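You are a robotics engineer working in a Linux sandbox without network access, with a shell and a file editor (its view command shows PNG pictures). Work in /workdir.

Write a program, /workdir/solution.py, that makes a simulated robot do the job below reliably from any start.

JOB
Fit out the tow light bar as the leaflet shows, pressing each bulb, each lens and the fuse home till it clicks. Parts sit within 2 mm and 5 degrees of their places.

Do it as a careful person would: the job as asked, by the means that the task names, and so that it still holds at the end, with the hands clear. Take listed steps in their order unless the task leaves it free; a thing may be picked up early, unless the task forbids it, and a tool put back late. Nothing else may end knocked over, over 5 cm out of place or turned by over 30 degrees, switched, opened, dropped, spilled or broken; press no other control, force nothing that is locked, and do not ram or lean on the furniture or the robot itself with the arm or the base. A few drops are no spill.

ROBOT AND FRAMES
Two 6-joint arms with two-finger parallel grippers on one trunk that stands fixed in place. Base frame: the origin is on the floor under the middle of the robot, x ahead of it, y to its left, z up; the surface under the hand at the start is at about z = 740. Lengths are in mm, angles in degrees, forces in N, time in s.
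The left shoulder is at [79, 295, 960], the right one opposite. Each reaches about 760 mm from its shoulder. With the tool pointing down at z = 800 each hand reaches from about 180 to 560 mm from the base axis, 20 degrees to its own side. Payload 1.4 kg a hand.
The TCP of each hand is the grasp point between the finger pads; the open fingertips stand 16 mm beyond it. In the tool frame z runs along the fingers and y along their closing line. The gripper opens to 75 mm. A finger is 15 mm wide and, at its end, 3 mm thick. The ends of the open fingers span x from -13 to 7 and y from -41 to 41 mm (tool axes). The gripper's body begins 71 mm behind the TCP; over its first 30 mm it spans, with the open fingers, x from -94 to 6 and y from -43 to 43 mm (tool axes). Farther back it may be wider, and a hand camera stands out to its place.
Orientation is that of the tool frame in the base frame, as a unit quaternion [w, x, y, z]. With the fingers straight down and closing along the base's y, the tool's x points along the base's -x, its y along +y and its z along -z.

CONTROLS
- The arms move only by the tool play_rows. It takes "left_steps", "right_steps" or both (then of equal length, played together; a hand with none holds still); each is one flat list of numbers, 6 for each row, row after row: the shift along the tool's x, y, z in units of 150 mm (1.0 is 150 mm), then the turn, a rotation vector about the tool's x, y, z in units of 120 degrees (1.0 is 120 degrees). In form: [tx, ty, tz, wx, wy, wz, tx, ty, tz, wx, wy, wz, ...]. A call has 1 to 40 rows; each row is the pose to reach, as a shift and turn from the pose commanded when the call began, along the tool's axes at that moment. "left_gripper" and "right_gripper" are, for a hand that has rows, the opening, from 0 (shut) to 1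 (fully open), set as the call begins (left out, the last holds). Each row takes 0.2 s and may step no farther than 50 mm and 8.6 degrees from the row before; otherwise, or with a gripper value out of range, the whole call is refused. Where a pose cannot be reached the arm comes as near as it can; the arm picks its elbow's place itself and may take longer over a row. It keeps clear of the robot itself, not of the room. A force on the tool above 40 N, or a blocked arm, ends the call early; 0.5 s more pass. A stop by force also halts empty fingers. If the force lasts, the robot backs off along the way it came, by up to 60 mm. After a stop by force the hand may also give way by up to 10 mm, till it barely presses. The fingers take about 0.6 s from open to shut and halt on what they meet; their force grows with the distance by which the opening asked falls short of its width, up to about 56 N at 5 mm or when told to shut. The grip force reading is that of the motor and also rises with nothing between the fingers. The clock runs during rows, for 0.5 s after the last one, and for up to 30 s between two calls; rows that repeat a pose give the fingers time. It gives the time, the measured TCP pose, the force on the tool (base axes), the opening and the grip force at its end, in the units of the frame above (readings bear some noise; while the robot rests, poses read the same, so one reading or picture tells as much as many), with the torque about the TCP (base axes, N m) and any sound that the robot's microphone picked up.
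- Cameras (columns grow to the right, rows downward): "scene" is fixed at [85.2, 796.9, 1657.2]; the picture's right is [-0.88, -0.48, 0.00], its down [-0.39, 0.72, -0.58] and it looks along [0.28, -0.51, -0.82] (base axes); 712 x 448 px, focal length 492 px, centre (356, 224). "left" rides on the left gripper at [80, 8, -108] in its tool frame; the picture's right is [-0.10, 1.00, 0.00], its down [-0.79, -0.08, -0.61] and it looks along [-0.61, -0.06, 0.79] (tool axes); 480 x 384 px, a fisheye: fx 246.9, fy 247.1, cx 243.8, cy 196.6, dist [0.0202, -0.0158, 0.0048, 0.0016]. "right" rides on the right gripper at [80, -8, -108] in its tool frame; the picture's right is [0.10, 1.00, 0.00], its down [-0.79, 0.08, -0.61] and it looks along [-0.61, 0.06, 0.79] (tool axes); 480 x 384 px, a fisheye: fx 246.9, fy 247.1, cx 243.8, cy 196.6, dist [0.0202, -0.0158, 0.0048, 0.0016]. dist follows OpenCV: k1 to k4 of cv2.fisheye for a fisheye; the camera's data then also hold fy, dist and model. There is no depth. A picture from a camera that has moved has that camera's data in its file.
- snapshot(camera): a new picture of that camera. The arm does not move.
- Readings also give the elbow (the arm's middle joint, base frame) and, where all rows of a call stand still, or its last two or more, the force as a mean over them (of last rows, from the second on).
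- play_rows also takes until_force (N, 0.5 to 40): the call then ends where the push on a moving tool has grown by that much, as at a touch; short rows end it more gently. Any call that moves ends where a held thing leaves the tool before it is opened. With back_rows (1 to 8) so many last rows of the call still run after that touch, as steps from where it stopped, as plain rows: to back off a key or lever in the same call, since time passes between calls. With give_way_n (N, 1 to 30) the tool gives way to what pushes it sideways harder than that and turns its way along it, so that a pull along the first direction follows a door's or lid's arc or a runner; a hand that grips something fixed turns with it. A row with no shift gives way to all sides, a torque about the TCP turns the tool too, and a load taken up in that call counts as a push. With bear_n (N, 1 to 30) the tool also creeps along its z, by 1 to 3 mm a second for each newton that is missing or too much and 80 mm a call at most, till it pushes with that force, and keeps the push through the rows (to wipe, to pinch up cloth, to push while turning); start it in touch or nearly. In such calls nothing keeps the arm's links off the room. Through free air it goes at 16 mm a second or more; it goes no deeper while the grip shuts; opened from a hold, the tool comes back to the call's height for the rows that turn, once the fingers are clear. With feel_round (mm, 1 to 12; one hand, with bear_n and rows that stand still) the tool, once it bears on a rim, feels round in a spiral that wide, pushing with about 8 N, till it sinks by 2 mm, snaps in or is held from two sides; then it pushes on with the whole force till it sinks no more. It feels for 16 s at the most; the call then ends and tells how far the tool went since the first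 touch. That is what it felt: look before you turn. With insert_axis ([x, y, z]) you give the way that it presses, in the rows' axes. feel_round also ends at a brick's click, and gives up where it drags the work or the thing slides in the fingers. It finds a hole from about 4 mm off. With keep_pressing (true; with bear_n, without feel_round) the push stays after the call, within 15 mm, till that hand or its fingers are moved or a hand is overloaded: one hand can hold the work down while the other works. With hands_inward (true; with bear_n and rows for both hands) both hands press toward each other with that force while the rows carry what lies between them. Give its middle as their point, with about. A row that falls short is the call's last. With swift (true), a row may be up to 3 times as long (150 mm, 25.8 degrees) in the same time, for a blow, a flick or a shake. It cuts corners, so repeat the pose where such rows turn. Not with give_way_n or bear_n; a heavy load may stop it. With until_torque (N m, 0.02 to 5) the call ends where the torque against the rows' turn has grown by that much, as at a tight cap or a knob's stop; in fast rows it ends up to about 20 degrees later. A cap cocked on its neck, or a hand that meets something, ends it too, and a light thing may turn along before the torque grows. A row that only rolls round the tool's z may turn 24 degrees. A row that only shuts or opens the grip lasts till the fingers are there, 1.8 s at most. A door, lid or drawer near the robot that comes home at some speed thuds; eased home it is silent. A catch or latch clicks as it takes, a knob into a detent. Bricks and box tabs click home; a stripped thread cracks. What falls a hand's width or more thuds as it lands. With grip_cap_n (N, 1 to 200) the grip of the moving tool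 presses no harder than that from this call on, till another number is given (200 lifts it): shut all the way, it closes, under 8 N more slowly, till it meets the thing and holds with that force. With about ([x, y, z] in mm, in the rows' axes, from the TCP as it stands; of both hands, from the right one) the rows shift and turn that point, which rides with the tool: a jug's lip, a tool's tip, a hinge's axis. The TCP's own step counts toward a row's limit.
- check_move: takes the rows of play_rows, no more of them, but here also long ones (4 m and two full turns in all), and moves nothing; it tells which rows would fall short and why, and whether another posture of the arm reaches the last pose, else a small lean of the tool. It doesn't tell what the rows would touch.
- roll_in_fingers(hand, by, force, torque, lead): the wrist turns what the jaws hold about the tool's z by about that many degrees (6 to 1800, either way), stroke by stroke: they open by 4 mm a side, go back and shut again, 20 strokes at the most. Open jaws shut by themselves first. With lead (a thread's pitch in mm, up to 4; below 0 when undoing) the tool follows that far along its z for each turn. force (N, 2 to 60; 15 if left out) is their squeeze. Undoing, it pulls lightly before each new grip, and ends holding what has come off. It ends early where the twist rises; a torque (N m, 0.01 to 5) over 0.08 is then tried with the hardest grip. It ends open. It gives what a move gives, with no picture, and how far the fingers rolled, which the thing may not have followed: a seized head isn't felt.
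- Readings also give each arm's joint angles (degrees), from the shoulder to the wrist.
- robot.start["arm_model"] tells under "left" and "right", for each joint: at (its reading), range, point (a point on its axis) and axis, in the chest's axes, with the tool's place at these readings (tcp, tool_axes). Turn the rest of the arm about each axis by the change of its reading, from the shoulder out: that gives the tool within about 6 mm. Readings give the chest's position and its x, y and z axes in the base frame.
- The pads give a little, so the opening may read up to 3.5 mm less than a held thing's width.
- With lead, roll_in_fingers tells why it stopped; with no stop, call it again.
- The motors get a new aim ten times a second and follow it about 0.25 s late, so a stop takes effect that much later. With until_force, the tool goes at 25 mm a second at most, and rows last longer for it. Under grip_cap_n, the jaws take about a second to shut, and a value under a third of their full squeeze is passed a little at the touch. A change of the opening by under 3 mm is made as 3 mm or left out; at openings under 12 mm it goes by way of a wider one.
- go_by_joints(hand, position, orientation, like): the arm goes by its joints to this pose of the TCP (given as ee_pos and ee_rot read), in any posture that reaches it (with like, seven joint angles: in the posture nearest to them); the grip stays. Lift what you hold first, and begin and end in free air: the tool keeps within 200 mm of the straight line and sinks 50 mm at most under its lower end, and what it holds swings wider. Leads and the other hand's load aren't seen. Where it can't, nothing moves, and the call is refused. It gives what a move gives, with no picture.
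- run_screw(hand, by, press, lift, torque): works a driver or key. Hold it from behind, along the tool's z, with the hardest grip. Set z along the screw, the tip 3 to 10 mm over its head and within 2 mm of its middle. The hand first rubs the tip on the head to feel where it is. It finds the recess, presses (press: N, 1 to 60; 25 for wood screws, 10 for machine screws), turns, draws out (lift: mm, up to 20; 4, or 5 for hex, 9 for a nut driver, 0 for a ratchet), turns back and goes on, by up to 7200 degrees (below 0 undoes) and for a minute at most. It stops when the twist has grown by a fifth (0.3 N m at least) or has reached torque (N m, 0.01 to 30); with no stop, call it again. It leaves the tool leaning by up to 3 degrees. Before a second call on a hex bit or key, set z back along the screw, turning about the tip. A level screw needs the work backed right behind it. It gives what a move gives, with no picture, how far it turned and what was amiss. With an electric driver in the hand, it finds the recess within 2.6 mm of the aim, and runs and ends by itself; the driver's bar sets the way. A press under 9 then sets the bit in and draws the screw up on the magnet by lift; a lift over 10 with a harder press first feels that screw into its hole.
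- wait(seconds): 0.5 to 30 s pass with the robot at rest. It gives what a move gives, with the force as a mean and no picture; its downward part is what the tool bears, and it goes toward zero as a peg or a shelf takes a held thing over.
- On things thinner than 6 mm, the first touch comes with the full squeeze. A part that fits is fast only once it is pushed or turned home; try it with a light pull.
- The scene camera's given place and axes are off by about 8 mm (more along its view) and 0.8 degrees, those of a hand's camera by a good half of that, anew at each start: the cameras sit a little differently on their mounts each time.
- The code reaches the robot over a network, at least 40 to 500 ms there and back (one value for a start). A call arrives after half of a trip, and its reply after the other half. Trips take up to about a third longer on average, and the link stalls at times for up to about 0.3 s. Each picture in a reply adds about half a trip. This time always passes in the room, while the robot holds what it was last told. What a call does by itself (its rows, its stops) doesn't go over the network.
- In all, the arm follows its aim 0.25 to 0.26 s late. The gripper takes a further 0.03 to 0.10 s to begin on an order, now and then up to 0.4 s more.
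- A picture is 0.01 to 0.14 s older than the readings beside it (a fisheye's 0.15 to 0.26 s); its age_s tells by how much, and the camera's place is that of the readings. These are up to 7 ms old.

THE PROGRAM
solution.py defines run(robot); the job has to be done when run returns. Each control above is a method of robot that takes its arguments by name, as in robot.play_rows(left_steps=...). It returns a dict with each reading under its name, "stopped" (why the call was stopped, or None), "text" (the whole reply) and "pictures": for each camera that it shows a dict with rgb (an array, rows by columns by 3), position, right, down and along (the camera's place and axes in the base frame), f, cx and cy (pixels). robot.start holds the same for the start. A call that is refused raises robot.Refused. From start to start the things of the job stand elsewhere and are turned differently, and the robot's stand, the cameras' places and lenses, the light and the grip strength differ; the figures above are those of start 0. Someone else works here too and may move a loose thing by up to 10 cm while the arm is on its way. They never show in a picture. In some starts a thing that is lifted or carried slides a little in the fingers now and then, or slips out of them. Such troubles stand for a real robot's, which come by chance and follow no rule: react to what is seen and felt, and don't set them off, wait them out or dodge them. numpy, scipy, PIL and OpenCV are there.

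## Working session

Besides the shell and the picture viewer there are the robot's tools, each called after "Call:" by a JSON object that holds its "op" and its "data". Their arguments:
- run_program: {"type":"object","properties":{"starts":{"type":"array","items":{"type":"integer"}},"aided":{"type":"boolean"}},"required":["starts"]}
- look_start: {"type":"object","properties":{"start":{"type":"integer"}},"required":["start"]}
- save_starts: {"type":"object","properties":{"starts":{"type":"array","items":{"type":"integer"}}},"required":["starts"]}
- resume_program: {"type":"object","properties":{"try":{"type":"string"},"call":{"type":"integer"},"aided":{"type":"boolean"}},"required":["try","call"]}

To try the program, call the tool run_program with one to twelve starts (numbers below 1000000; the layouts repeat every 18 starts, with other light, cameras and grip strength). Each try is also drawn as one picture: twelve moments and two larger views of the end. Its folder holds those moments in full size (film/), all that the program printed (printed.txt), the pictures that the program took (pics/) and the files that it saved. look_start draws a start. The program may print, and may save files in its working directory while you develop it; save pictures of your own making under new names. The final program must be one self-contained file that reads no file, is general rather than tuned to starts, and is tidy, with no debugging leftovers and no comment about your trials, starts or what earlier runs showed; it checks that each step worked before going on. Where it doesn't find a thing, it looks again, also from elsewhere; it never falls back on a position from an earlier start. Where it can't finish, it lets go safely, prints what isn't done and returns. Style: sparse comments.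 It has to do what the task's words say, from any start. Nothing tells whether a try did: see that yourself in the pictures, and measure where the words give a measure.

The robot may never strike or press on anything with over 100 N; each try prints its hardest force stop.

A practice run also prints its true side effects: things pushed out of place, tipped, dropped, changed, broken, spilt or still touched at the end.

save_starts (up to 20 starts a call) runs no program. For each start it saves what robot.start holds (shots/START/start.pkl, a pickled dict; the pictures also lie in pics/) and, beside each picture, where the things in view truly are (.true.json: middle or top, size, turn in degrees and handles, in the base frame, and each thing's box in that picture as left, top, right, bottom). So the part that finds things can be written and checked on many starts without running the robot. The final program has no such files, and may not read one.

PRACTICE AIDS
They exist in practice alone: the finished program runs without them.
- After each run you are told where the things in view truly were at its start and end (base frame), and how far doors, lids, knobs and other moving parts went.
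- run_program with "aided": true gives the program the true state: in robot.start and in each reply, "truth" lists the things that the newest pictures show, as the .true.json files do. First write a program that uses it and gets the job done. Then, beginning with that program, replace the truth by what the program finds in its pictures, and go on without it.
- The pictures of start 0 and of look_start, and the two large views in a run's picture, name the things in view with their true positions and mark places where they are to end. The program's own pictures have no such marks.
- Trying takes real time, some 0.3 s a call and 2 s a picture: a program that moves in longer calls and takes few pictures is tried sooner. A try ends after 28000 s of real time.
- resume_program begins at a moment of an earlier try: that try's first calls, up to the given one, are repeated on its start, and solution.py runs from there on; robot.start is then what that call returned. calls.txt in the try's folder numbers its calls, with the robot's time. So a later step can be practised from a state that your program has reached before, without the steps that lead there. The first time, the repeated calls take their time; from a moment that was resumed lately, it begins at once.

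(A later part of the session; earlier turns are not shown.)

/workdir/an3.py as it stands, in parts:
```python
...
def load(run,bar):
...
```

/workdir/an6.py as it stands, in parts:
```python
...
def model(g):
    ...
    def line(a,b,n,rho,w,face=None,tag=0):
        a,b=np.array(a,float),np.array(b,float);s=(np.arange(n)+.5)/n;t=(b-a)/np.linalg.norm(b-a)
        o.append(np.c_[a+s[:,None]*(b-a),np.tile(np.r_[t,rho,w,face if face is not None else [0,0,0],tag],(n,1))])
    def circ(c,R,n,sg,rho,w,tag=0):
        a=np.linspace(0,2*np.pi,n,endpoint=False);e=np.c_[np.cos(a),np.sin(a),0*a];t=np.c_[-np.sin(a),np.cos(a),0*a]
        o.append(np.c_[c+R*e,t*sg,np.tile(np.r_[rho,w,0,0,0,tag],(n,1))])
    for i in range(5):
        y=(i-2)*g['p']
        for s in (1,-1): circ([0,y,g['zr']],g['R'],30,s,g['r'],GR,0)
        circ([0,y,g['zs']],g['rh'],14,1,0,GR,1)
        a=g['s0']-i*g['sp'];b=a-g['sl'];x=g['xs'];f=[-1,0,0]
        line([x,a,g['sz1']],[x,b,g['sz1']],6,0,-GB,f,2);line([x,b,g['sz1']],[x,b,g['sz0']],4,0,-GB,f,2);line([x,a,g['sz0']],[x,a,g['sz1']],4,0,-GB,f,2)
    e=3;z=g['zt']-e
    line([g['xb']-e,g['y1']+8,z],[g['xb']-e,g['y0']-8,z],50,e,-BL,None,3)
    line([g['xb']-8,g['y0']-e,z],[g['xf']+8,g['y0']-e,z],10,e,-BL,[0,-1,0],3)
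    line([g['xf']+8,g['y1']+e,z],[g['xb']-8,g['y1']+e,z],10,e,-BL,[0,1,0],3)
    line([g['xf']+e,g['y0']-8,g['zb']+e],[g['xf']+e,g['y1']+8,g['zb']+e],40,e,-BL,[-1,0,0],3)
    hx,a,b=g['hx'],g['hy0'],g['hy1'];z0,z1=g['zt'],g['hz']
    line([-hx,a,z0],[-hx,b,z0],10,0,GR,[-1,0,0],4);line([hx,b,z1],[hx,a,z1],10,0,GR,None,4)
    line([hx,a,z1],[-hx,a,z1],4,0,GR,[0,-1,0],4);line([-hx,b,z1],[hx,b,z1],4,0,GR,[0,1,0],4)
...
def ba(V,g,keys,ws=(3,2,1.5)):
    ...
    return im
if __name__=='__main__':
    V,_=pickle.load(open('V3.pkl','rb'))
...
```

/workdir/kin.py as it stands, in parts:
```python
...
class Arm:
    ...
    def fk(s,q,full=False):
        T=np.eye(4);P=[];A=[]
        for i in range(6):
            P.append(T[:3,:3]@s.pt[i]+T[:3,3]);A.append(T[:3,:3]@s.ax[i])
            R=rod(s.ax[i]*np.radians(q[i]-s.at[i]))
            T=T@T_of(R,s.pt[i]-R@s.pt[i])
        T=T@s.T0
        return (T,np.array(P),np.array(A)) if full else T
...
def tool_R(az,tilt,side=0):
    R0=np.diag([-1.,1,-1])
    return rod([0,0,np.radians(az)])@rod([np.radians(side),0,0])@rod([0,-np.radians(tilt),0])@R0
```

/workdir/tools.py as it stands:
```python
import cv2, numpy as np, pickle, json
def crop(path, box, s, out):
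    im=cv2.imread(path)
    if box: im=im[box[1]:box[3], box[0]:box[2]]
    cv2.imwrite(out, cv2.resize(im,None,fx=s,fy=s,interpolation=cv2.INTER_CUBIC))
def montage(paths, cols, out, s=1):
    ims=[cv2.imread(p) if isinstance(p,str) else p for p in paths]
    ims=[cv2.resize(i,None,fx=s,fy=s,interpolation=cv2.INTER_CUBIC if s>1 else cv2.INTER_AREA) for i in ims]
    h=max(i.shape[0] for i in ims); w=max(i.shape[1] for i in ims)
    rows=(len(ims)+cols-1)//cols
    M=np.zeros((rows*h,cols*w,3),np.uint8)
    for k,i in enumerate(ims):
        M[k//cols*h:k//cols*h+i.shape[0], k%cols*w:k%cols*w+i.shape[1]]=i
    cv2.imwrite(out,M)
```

```bash
cd /workdir; grep -v "^   mean" runs/007_start3/printed.txt | sed -n '20,66p' | cut -c1-210; python3 -c "
from tools import *
L=pickle.load(open('runs/007_start3/log.pkl','rb'))
S=[l[2]['pictures'][l[1]]['rgb'][...,::-1] for l in L if l[0]=='snap' and l[1]=='right']
print(len(S))
montage([s[:260] for s in S[:7]+[S[12],S[13],S[14]]+S[8:10]],3,'v/b.png',1.35)
"
```

```text
right 13 [ 300. -300. 1000.] err [-0.3  1.1 -1.2] [ 0.3  -0.16  0.48 -0.41 -0.01 -0.09] [0.0, 0.8, -0.5] None
left 11 [500. 400. 900.] err [-1.7 -2.2 -0.6] [ 0.31 -0.04 -0.02  0.56  0.21  0.4 ] [0.6, 0.0, 0.2] None
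30 585 [-11.5  60.9  42.5  46.6  90.    0. ] every row is in reach
30 590 [-11.5  63.4  37.8  48.9  90.    0. ] every row is in reach
30 595 [-11.5  66.3  31.9  51.7  90.    0. ] every row is in reach
30 600 [-11.5  70.9  23.   56.2  90.    0. ] every row is in reach
45 650 [-11.5  64.9  41.3  28.8  90.    0. ] every row is in reach
45 655 [-11.5  67.5  36.2  31.2  90.    0. ] every row is in reach
45 660 [-11.5  70.8  29.8  34.4  90.    0. ] every row is in reach
45 665 [-11.5  77.4  16.5  41.1  90.    0. ] every row is in reach
[260, 300, 770] 30 left hand would fall short: row 1 (row 1: the arm would meet the robot's body; short by 69.0 mm and 3.0 degrees; no clear posture reaches the last pose from here; it does with the tool turned
[220, 300, 770] 0 every row is in reach
[180, 300, 770] 0 left hand would fall short: row 1 (row 1: the arm would meet the robot's body; short by 34.0 mm and 3.0 degrees; no clear posture reaches the last pose from here; it does with the tool turned 
[140, 300, 770] 0 left hand would fall short: row 1 (row 1: the arm would meet the robot's body; short by 82.0 mm and 7.0 degrees; no clear posture reaches the last pose from here)
[140, 300, 770] -30 left hand would fall short: row 1 (row 1: the arm would meet the robot's body; short by 25.0 mm and 4.0 degrees; no clear posture reaches the last pose from here; it does with the tool turne
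[100, 300, 770] -30 left hand would fall short: row 1 (row 1: the arm would meet the robot's body; short by 88.0 mm and 13.0 degrees; no clear posture reaches the last pose from here)
[240, 0, 770] 30 left hand would fall short: row 1 (row 1: the arm would meet the robot's body; short by 137.0 mm and 4.0 degrees; no clear posture reaches the last pose from here; it does with the tool turned 
[200, 0, 770] 20 left hand would fall short: row 1 (row 1: the arm would meet the robot's body; short by 105.0 mm and 3.0 degrees; no clear posture reaches the last pose from here; it does with the tool turned 
[200, 0, 770] 0 every row is in reach
[200, 300, 770] 20 left hand would fall short: row 1 (row 1: the arm would meet the robot's body; short by 72.0 mm and 3.0 degrees; no clear posture reaches the last pose from here; it does with the tool turned
[200, 300, 770] 30 left hand would fall short: row 1 (row 1: the arm would meet the robot's body; short by 114.0 mm and 5.0 degrees; no clear posture reaches the last pose from here)
[160, 0, 770] -38 every row is in reach
[120, 0, 770] -38 left hand would fall short: row 1 (row 1: the arm would meet the robot's body; short by 71.0 mm and 9.0 degrees; no clear posture reaches the last pose from here)
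left 7 [400. 540. 800.] err [-0.2 -0.9  2.9] [ 0.02 -0.6   0.32  0.08 -0.19  0.3 ] [-1.6, -0.6, 0.5] None
left 4 [400. 540. 770.] err [ 1.7 -1.   3. ] [ 0.12 -0.41  0.08  0.13 -0.19  0.3 ] [-0.4, -0.5, -0.1] None
left 1 [400. 540. 762.] err [ 1.2 -0.3  1.7] [ 0.02 -0.17 -0.17  0.14 -0.19  0.3 ] [-1.0, 0.1, -0.2] None
left 1 [400. 540. 758.] err [ 1.6 -0.1  2.7] [ 0.02 -0.36 -0.13  0.09 -0.19  0.3 ] [0.1, -0.9, -0.1] None
left 1 [400. 540. 754.] err [0.9 0.3 3.3] [-0.08 -0.47 -0.06  0.23 -0.19  0.2 ] [-0.3, 0.3, 2.0] None
left 1 [400. 540. 750.] err [ 1.2 -0.2  7.2] [ 0.02 -0.98 -0.19  0.77 -0.19  0.2 ] [-0.4, 0.0, 3.3] None
left 1 [400. 540. 746.] err [ 0.9  0.3 10.8] [ 0.02 -1.4  -0.3   1.4  -0.19  0.2 ] [-1.3, -1.4, 6.2] None
left 1 [400. 540. 742.] err [ 0.8  0.4 14.5] [-0.08 -1.82 -0.5   2.13 -0.19  0.1 ] [-1.8, -1.6, 7.5] None
left 1 [400. 540. 738.] err [ 0.7  0.5 18.4] [-0.08 -2.36 -0.59  2.75 -0.19  0.1 ] [-2.7, -1.7, 8.3] None
left 1 [400. 540. 734.] err [ 0.9  0.3 22.2] [-0.08 -2.8  -0.76  3.36 -0.19  0.1 ] [-1.5, -1.2, 10.8] None
left 1 [400. 540. 730.] err [ 0.8  0.5 26. ] [-0.08 -3.34 -0.82  4.07 -0.19  0.1 ] [-2.8, -2.4, 11.8] None
left 2 [400. 540. 740.] err [ 0.9  0.3 16.6] [-0.08 -1.99 -0.75  2.64 -0.19  0.1 ] [-0.9, -2.1, 5.9] None
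left 2 [400. 540. 750.] err [1.1 0.  7. ] [ 0.02 -0.78 -0.49  1.17 -0.19  0.1 ] [0.1, -1.3, 3.6] None
left 2 [400. 540. 760.] err [-0.2 -0.1 -1.7] [-0.08  0.28 -0.05 -0.13 -0.19  0.1 ] [1.4, 1.1, -0.7] None
left 4 [400. 540. 790.] err [-0.2 -0.5 -2.2] [-0.08  0.46 -0.29  0.13 -0.19  0.1 ] [-0.4, 0.0, -0.6] None
left 4 [470. 540. 800.] err [-0.6  1.  -1.4] [-0.25  0.43 -0.59  0.77 -0.29 -0.  ] [0.5, 1.1, -0.6] None
left 4 [470. 540. 770.] err [0.9 1.6 2.8] [-0.15 -0.17 -0.41  0.48 -0.19 -0.1 ] [-0.4, -0.2, 0.0] None
left 1 [470. 540. 762.] err [0.7 1.5 2.1] [-0.15 -0.17 -0.4   0.47 -0.19 -0.1 ] [-0.7, -1.0, 1.3] None
left 1 [470. 540. 758.] err [1.4 1.5 2.6] [-0.05 -0.18 -0.37  0.36 -0.09 -0.1 ] [-0.9, 0.5, 0.2] None
left 1 [470. 540. 754.] err [1.1 1.  2.5] [-0.05 -0.2  -0.43  0.64  0.01 -0.1 ] [-1.3, 0.0, 2.3] None
left 1 [470. 540. 750.] err [1.  1.1 6.2] [-0.05 -0.73 -0.58  1.21  0.01 -0.1 ] [-1.9, -0.9, 3.0] None
left 1 [470. 540. 746.] err [ 0.9  1.5 10.2] [-0.05 -1.36 -0.62  1.88  0.01 -0.1 ] [-3.6, -0.9, 6.1] None
left 1 [470. 540. 742.] err [ 1.   1.5 13.9] [-0.05 -1.9  -0.64  2.54  0.01 -0.1 ] [-3.8, -3.2, 9.3] None
left 1 [470. 540. 738.] err [ 1.   1.6 17.4] [-0.05 -2.54 -0.55  3.09  0.01 -0.1 ] [-6.7, -4.0, 12.0] None
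15
```

View /workdir/v/b.png

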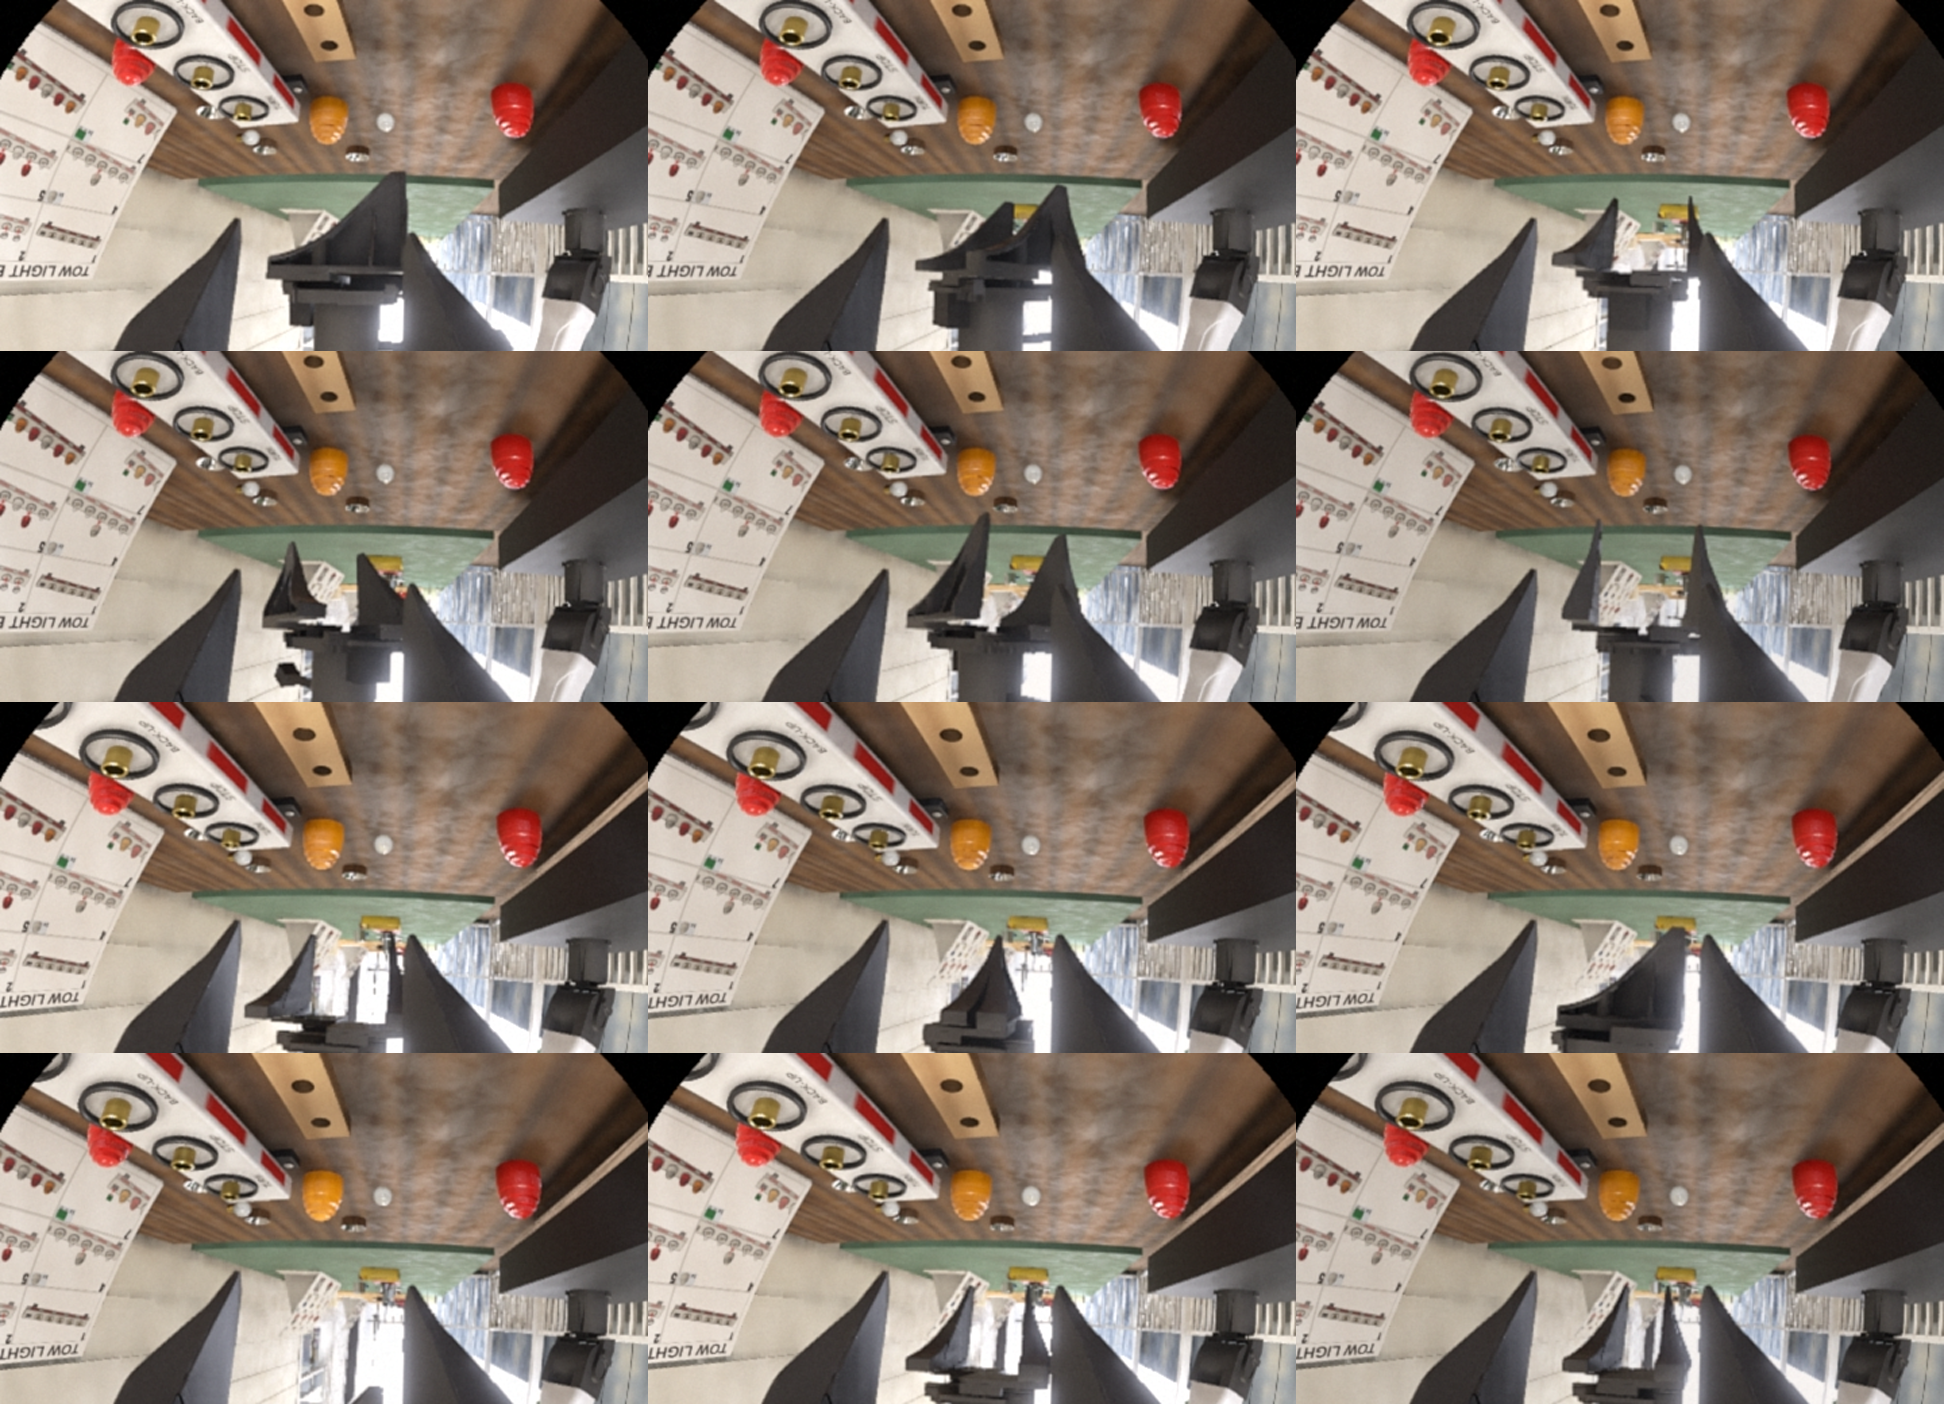

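```bash
cd /workdir; mkdir -p src
cat > src/a_geo.py <<'EOF'
"""Fits out the tow light bar: reflector cups, bulbs, lenses, fuse.

Lengths are in mm. Things are placed in the bar's frame: origin on the table
under the middle socket, x away from the robot, y to the left, z up.
"""
import itertools

import cv2
import numpy as np
from numpy.linalg import inv, norm
from scipy.spatial.transform import Rotation

DEG = np.pi / 180
UP = np.array([0.0, 0.0, 1.0])
TABLE_Z = 740.0


# ---------------------------------------------------------------- geometry

def unit(v):
    return v / (norm(v, axis=-1, keepdims=True) + 1e-12)


def dot(a, b):
    return np.sum(a * b, axis=-1)


def wrap(angle):
    return (angle + np.pi) % (2 * np.pi) - np.pi


def rot(vector):
    return Rotation.from_rotvec(vector).as_matrix()


def frame(R=np.eye(3), p=(0, 0, 0)):
    R, p = np.asarray(R, float), np.asarray(p, float)
    T = np.zeros(np.broadcast_shapes(R.shape[:-2], p.shape[:-1]) + (4, 4))
    T[..., :3, :3], T[..., :3, 3], T[..., 3, 3] = R, p, 1
    return T


def shift(x=0.0, y=0.0, z=0.0):
    return frame(p=(x, y, z))


def spin(angle):
    return frame(rot(np.multiply.outer(angle, UP)))


def twist(x):
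    return frame(rot(x[..., 3:]), x[..., :3])


def untwist(T):
    turn = Rotation.from_matrix(T[..., :3, :3]).as_rotvec()
    return np.concatenate([T[..., :3, 3], turn], axis=-1)


def apply(T, points):
    return points @ np.swapaxes(T[..., :3, :3], -1, -2) + T[..., None, :3, 3]


def tool_axes(heading, tilt):
    """Fingers leaning from straight down toward the heading, closing level."""
    heading, tilt = np.broadcast_arrays(heading, tilt)
    ahead = np.stack([np.cos(heading), np.sin(heading), 0 * heading], -1)
    z = ahead * np.sin(tilt)[..., None] - UP * np.cos(tilt)[..., None]
    y = np.cross(UP, ahead)
    return np.stack([np.cross(y, z), y, z], -1)


def circle(radius, n, z=0.0):
    a = np.linspace(0, 2 * np.pi, n, endpoint=False)
    return np.c_[radius * np.cos(a), radius * np.sin(a), np.full(n, z)]


def corners(xs, ys, zs):
    return np.array(list(itertools.product(xs, ys, zs)), float)


# -------------------------------------------------------------- kinematics

SHOULDER, UPPER_ARM, FOREARM, WRIST, TOOL_X, TOOL_Z = 20.0, 264.0, 252.25, 74.0, 44.0, 166.3
JOINT_LOW = np.array([-140, -25, -158, -99, -84, -115]) * DEG
JOINT_HIGH = np.array([140, 170, -8, 71, 84, 115]) * DEG
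JOINT_STIFFNESS = np.array([80, 80, 80, 10, 10, 10]) * 1000.0


def chain(q):
    """Tool pose, joint points and joint axes, from the shoulder's upright axis."""
    swivel, side, roll = q[..., 0], q[..., 4, None], q[..., 5, None]
    out = np.stack([np.cos(swivel), np.sin(swivel), 0 * swivel], -1)
    left = np.cross(UP, out)
    slope = np.cumsum(q[..., 1:4], axis=-1)[..., None]
    links = np.cos(slope) * out[..., None, :] + np.sin(slope) * UP
    shoulder = SHOULDER * out
    elbow = shoulder + UPPER_ARM * links[..., 0, :]
    wrist = elbow + FOREARM * links[..., 1, :]
    hub = wrist + WRIST * links[..., 2, :]
    hinge = np.cross(links[..., 2, :], left)
    z = np.cos(side) * links[..., 2, :] + np.sin(side) * left
    x = -np.cos(roll) * hinge - np.sin(roll) * np.cross(z, hinge)
    pose = frame(np.stack([x, np.cross(z, x), z], -1), hub + TOOL_X * x + TOOL_Z * z)
    points = np.stack([0 * out, shoulder, elbow, wrist, hub, hub], -2)
    axes = np.stack([0 * out + UP, -left, -left, -left, np.cross(links[..., 2, :], left), z], -2)
    return pose, points, axes


def joints_for(T):
    """Joint angles for tool poses; a pose out of reach gets a straight elbow."""
    x, z = T[..., :3, 0], T[..., :3, 2]
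    hub = T[..., :3, 3] - TOOL_X * x - TOOL_Z * z
    swivel = np.arctan2(hub[..., 1], hub[..., 0])
    out = np.stack([np.cos(swivel), np.sin(swivel), 0 * swivel], -1)
    left = np.cross(UP, out)
    last = np.arctan2(z[..., 2], dot(z, out))
    last = wrap(last + np.pi / 2) - np.pi / 2
    hinge = -np.sin(last)[..., None] * out + np.cos(last)[..., None] * UP
    reach = dot(hub, out) - WRIST * np.cos(last) - SHOULDER
    rise = hub[..., 2] - WRIST * np.sin(last)
    cosine = (reach ** 2 + rise ** 2 - UPPER_ARM ** 2 - FOREARM ** 2) / (2 * UPPER_ARM * FOREARM)
    bend = np.arccos(np.clip(cosine, -1, 1))
    first = np.arctan2(rise, reach) + np.arctan2(FOREARM * np.sin(bend), UPPER_ARM + FOREARM * np.cos(bend))
    side = np.arcsin(np.clip(dot(z, left), -1, 1))
    roll = np.arctan2(-dot(x, np.cross(z, hinge)), -dot(x, hinge))
    return np.stack([swivel, first, -bend, last - first + bend, side, roll], -1)


def joint_room(q):
    return np.minimum(q - JOINT_LOW, JOINT_HIGH - q).min(axis=-1)


def jacobian(q, point):
    _, points, axes = chain(q)
    return np.vstack([np.cross(axes, point - points).T, axes.T])
EOF
cat > t1.py <<'EOF'
exec(open('src/a_geo.py').read())
import kin,pickle
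np.set_printoptions(linewidth=200,suppress=True,precision=2)
s=pickle.load(open('shots/0/start.pkl','rb'));rng=np.random.default_rng(0)
for h,y in (('left',300),('right',-300)):
    a=kin.Arm(s['arm_model'][h])
    for i in range(3):
        q=a.at+rng.uniform(-40,40,6)*[1,1,1,.1,1,1]-[0,0,0,30*i,0,0];T=shift(-60,-y,-960)@a.fk(q);c=joints_for(T)
        print(q,c/DEG,np.abs(chain(c)[0]-T).max())
Jm=jacobian(c,T[:3,3])
for j in range(6):
    d=np.zeros(6);d[j]=1e-5;T2=chain(c+d)[0];T1=chain(c)[0]
    print(np.abs(np.r_[(T2-T1)[:3,3],untwist(T2@inv(T1))[3:]]/1e-5-Jm[:,j]).max().round(3),end=' ')
print(tool_axes(.3,.5)-kin.tool_R(.3/DEG,.5/DEG))
EOF
python3 t1.py
cat > an8.py <<'EOF'
import an6
from an6 import *
src=open('an6.py').read().replace("line([x,a,g['sz1']],[x,b,g['sz1']],6,0,-GB,f,2);","line([x,a,g['sz1']],[x,b,g['sz1']],6,0,-GB,f,2);line([x,b,g['sz0']],[x,a,g['sz0']],6,0,-GB,f,2);").split("if __name__")[0]
exec(src)
V,g=pickle.load(open('V3b.pkl','rb'));g['sz0']=20.;g['p']=85.
g=ba(V,g,[k for k in g if k not in ('p','ro')],(2,1.5,1.5))
for c in V: c.Tb[2,3]-=g['zt']-40
d=g['zt']-40
print(d)
EOF
python3 an8.py
```

```text
[ 24.64  -8.09  50.29  78.75 115.39  46.82] [-24.62  98.08 -36.52 -92.52  25.38 -46.82] 5.684341886080802e-14
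[ 22.21  28.69  90.5   56.1  115.6  -25.98] [-22.21  61.31 -76.74 -69.86  25.6   25.97] 5.684341886080802e-14
[ 42.27 -26.98 105.38  20.03 119.38  17.12] [-42.27 116.98 -91.62 -33.79  29.38 -17.12] 5.684341886080802e-14
[ 28.88  12.47  45.59  75.07 103.36  56.56] [ 28.88  77.54 -31.84 -88.83 -13.36  56.55] 5.684341886080802e-14
[ 54.13   9.35 123.1   51.93 104.55  56.82] [  54.13   80.65 -109.33  -65.69  -14.55   56.81] 5.684341886080802e-14
[59.98  9.77 54.13 19.85 91.74 29.6 ] [ 59.97  80.24 -40.39 -33.6   -1.74  29.59] 1.1368683772161603e-13
0.002 0.002 0.002 0.001 0.001 0.0 [[0. 0. 0.]
 [0. 0. 0.]
 [0. 0. 0.]]
{'p': 85.0, 'R': 28.16, 'r': 2.77, 'zr': 43.29, 'zs': 55.16, 'rh': 6.98, 'ro': 9.6, 'zt': 40.28, 'xf': -48.38, 'xb': 37.29, 'y0': 229.84, 'y1': -279.41, 'zb': 12.66, 's0': 204.79, 'sl': 64.3, 'sp': 98.81, 'sz0': 18.76, 'sz1': 33.5, 'hy0': -227.36, 'hy1': -262.28, 'hx': 7.51, 'hz': 55.1, 'kx': -117.02, 'ky': -22.43, 'ka': 0.0, 'kr': 7.93, 'kw': 20.12, 'kl': 152.54, 'kh': 127.46, 'xs': -48.17} [(5953, 0.13), (1398, 0.18), (1951, 0.11), (1655, 0.12), (410, 0.1), (2171, 0.08), (1326, 0.07)]
0.2793862672823195
```

```bash
cd /workdir; ls; cat src/a_geo.py; cat tools.py
```

```text
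V3.pkl
V3b.pkl
an1.py
an2.py
an3.py
an4.py
an5.py
an6.py
an7.py
an8.py
cam.py
head.py
kin.py
pics
runs
shots
solution.py
src
start0
t1.py
tools.py
v
"""Fits out the tow light bar: reflector cups, bulbs, lenses, fuse.

Lengths are in mm. Things are placed in the bar's frame: origin on the table
under the middle socket, x away from the robot, y to the left, z up.
"""
import itertools

import cv2
import numpy as np
from numpy.linalg import inv, norm
from scipy.spatial.transform import Rotation

DEG = np.pi / 180
UP = np.array([0.0, 0.0, 1.0])
TABLE_Z = 740.0


# ---------------------------------------------------------------- geometry

def unit(v):
    return v / (norm(v, axis=-1, keepdims=True) + 1e-12)


def dot(a, b):
    return np.sum(a * b, axis=-1)


def wrap(angle):
    return (angle + np.pi) % (2 * np.pi) - np.pi


def rot(vector):
    return Rotation.from_rotvec(vector).as_matrix()


def frame(R=np.eye(3), p=(0, 0, 0)):
    R, p = np.asarray(R, float), np.asarray(p, float)
    T = np.zeros(np.broadcast_shapes(R.shape[:-2], p.shape[:-1]) + (4, 4))
    T[..., :3, :3], T[..., :3, 3], T[..., 3, 3] = R, p, 1
    return T


def shift(x=0.0, y=0.0, z=0.0):
    return frame(p=(x, y, z))


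def spin(angle):
    return frame(rot(np.multiply.outer(angle, UP)))


def twist(x):
    return frame(rot(x[..., 3:]), x[..., :3])


def untwist(T):
    turn = Rotation.from_matrix(T[..., :3, :3]).as_rotvec()
    return np.concatenate([T[..., :3, 3], turn], axis=-1)


def apply(T, points):
    return points @ np.swapaxes(T[..., :3, :3], -1, -2) + T[..., None, :3, 3]


def tool_axes(heading, tilt):
    """Fingers leaning from straight down toward the heading, closing level."""
    heading, tilt = np.broadcast_arrays(heading, tilt)
    ahead = np.stack([np.cos(heading), np.sin(heading), 0 * heading], -1)
    z = ahead * np.sin(tilt)[..., None] - UP * np.cos(tilt)[..., None]
    y = np.cross(UP, ahead)
    return np.stack([np.cross(y, z), y, z], -1)


def circle(radius, n, z=0.0):
    a = np.linspace(0, 2 * np.pi, n, endpoint=False)
    return np.c_[radius * np.cos(a), radius * np.sin(a), np.full(n, z)]


def corners(xs, ys, zs):
    return np.array(list(itertools.product(xs, ys, zs)), float)


# -------------------------------------------------------------- kinematics

SHOULDER, UPPER_ARM, FOREARM, WRIST, TOOL_X, TOOL_Z = 20.0, 264.0, 252.25, 74.0, 44.0, 166.3
JOINT_LOW = np.array([-140, -25, -158, -99, -84, -115]) * DEG
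JOINT_HIGH = np.array([140, 170, -8, 71, 84, 115]) * DEG
JOINT_STIFFNESS = np.array([80, 80, 80, 10, 10, 10]) * 1000.0


def chain(q):
    """Tool pose, joint points and joint axes, from the shoulder's upright axis."""
    swivel, side, roll = q[..., 0], q[..., 4, None], q[..., 5, None]
    out = np.stack([np.cos(swivel), np.sin(swivel), 0 * swivel], -1)
    left = np.cross(UP, out)
    slope = np.cumsum(q[..., 1:4], axis=-1)[..., None]
    links = np.cos(slope) * out[..., None, :] + np.sin(slope) * UP
    shoulder = SHOULDER * out
    elbow = shoulder + UPPER_ARM * links[..., 0, :]
    wrist = elbow + FOREARM * links[..., 1, :]
    hub = wrist + WRIST * links[..., 2, :]
    hinge = np.cross(links[..., 2, :], left)
    z = np.cos(side) * links[..., 2, :] + np.sin(side) * left
    x = -np.cos(roll) * hinge - np.sin(roll) * np.cross(z, hinge)
    pose = frame(np.stack([x, np.cross(z, x), z], -1), hub + TOOL_X * x + TOOL_Z * z)
    points = np.stack([0 * out, shoulder, elbow, wrist, hub, hub], -2)
    axes = np.stack([0 * out + UP, -left, -left, -left, np.cross(links[..., 2, :], left), z], -2)
    return pose, points, axes


def joints_for(T):
    """Joint angles for tool poses; a pose out of reach gets a straight elbow."""
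    x, z = T[..., :3, 0], T[..., :3, 2]
    hub = T[..., :3, 3] - TOOL_X * x - TOOL_Z * z
    swivel = np.arctan2(hub[..., 1], hub[..., 0])
    out = np.stack([np.cos(swivel), np.sin(swivel), 0 * swivel], -1)
    left = np.cross(UP, out)
    last = np.arctan2(z[..., 2], dot(z, out))
    last = wrap(last + np.pi / 2) - np.pi / 2
    hinge = -np.sin(last)[..., None] * out + np.cos(last)[..., None] * UP
    reach = dot(hub, out) - WRIST * np.cos(last) - SHOULDER
    rise = hub[..., 2] - WRIST * np.sin(last)
    cosine = (reach ** 2 + rise ** 2 - UPPER_ARM ** 2 - FOREARM ** 2) / (2 * UPPER_ARM * FOREARM)
    bend = np.arccos(np.clip(cosine, -1, 1))
    first = np.arctan2(rise, reach) + np.arctan2(FOREARM * np.sin(bend), UPPER_ARM + FOREARM * np.cos(bend))
    side = np.arcsin(np.clip(dot(z, left), -1, 1))
    roll = np.arctan2(-dot(x, np.cross(z, hinge)), -dot(x, hinge))
    return np.stack([swivel, first, -bend, last - first + bend, side, roll], -1)


def joint_room(q):
    return np.minimum(q - JOINT_LOW, JOINT_HIGH - q).min(axis=-1)


def jacobian(q, point):
    _, points, axes = chain(q)
    return np.vstack([np.cross(axes, point - points).T, axes.T])
import cv2, numpy as np, pickle, json
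def crop(path, box, s, out):
    im=cv2.imread(path)
    if box: im=im[box[1]:box[3], box[0]:box[2]]
    cv2.imwrite(out, cv2.resize(im,None,fx=s,fy=s,interpolation=cv2.INTER_CUBIC))
def montage(paths, cols, out, s=1):
    ims=[cv2.imread(p) if isinstance(p,str) else p for p in paths]
    ims=[cv2.resize(i,None,fx=s,fy=s,interpolation=cv2.INTER_CUBIC if s>1 else cv2.INTER_AREA) for i in ims]
    h=max(i.shape[0] for i in ims); w=max(i.shape[1] for i in ims)
    rows=(len(ims)+cols-1)//cols
    M=np.zeros((rows*h,cols*w,3),np.uint8)
    for k,i in enumerate(ims):
        M[k//cols*h:k//cols*h+i.shape[0], k%cols*w:k%cols*w+i.shape[1]]=i
    cv2.imwrite(out,M)
```

```bash
cd /workdir; cat cam.py; cat head.py; ls start0 start0/pics shots/3 shots/3/pics runs runs/007_start3 | head -120
```

```text
import numpy as np, cv2
from kin import *
class Cam:
    def __init__(s,p,T=None):
        s.rgb=p['rgb'];s.f=np.array([p['f'],p.get('fy',p['f'])]);s.c=np.array([p['cx'],p['cy']])
        s.k=np.array(p['dist']) if p.get('model')=='fisheye' else None
        R=Rot.from_matrix(np.array([p['right'],p['down'],p['along']]).T).as_matrix()
        s.T=T_of(R,p['position']) if T is None else T
    def px(s,X):
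        X=np.asarray(X,float)
        if s.k is None: return X[...,:2]/np.maximum(X[...,2:],1e-6)*s.f+s.c
        r=np.hypot(X[...,0],X[...,1])+1e-9;t=np.arctan2(r,X[...,2]);t2=t*t;k=s.k
        d=t*(1+t2*(k[0]+t2*(k[1]+t2*(k[2]+t2*k[3]))))
        return X[...,:2]*(d/r)[...,None]*s.f+s.c
    def proj(s,P,T=None):
        T=s.T if T is None else T
        return s.px((np.asarray(P,float)-T[:3,3])@T[:3,:3])
    def ray_c(s,uv):
        m=(np.asarray(uv,float)-s.c)/s.f
        if s.k is None:
            v=np.concatenate([m,np.ones_like(m[...,:1])],-1);return v/np.linalg.norm(v,axis=-1,keepdims=True)
        d=np.linalg.norm(m,axis=-1)+1e-9;t=d.copy();k=s.k
        for _ in range(6):
            t2=t*t;t=d/(1+t2*(k[0]+t2*(k[1]+t2*(k[2]+t2*k[3]))))
        return np.concatenate([m*(np.sin(t)/d)[...,None],np.cos(t)[...,None]],-1)
    def ray(s,uv): return s.ray_c(uv)@s.T[:3,:3].T
    def hit(s,uv,z):
        d=s.ray(uv);return s.T[:3,3]+d*((z-s.T[2,3])/d[...,2])[...,None]
    def top(s,z,x0=100,x1=850,y0=-800,y1=800,res=1.):
        X,Y=np.meshgrid(np.arange(x1,x0,-res),np.arange(y1,y0,-res),indexing='ij')
        uv=s.proj(np.stack([X,Y,np.full_like(X,z)],-1)).astype(np.float32)
        return cv2.remap(s.rgb,uv[...,0],uv[...,1],cv2.INTER_CUBIC)
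import pickle, time
def pose(r,h):
    w,x,y,z=r[h+'_ee_rot']
    return T_of(Rot.from_quat([x,y,z,w]).as_matrix(),r[h+'_ee_pos'])
class X:
    def __init__(s,robot):
        s.robot=robot;s.r=robot.start;s.arm={h:Arm(robot.start['arm_model'][h]) for h in ('left','right')}
        s.cmd={h:s.arm[h].T0.copy() for h in s.arm};s.log=[('start',robot.start)]
    def q(s,h): return np.array(s.r[h+'_joint angles'])[J]
    def T(s,h): return s.arm[h].fk(s.q(h))
    def move(s,h,T,step=30,hold=1,**kw):
        q,e=s.arm[h].ik(T,s.q(h))
        if e>1 or q[2]<30: print('unreachable',T[:3,3],e,q);return None
        D=np.linalg.inv(s.cmd[h])@T
        v=Rot.from_matrix(D[:3,:3]).as_rotvec(degrees=True);t=D[:3,3]
        n=int(max(np.linalg.norm(t)/step,np.linalg.norm(v)/7))+1
        rows=[x for k in list(range(1,n+1))+[n]*hold for x in np.r_[t*k/n/150,v*k/n/120]]
        s.r=r=s.robot.play_rows(**{h+'_steps':[float(x) for x in rows]},**kw)
        s.cmd[h]=T
        r.pop('truth',None)
        s.log.append(('move',h,T,q,r))
        M=pose(r,h)
        print(h,n,np.round(T[:3,3],1),'err',np.round(M[:3,3]-T[:3,3],1),np.round(s.q(h)-q,2),r[h+'_ft_force'],r['stopped'])
        return r
    def snap(s,c):
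        r=s.robot.snapshot(camera=c);s.log.append(('snap',c,r,s.r));return r
    def at(s,h,p,tilt,head=0,side=0):
        az=np.degrees(np.arctan2(p[1]-(300 if h=='left' else -300),p[0]-60))
        return T_of(tool_R(az+head,tilt,side),p)
    def save(s): pickle.dump(s.log,open('log.pkl','wb'))
runs:
002_start1
003_start0
004_start0
006_start3
006_start6
007_start3

runs/007_start3:
calls.txt
film
film.png
log.pkl
pics
printed.txt
solution.py

shots/3:
pics
start.pkl

shots/3/pics:
000_left.json
000_left.png
000_left.true.json
000_right.json
000_right.png
000_right.true.json
000_scene.json
000_scene.png
000_scene.true.json

start0:
pics

start0/pics:
000_left.json
000_left.png
000_right.json
000_right.png
000_scene.json
000_scene.png
```

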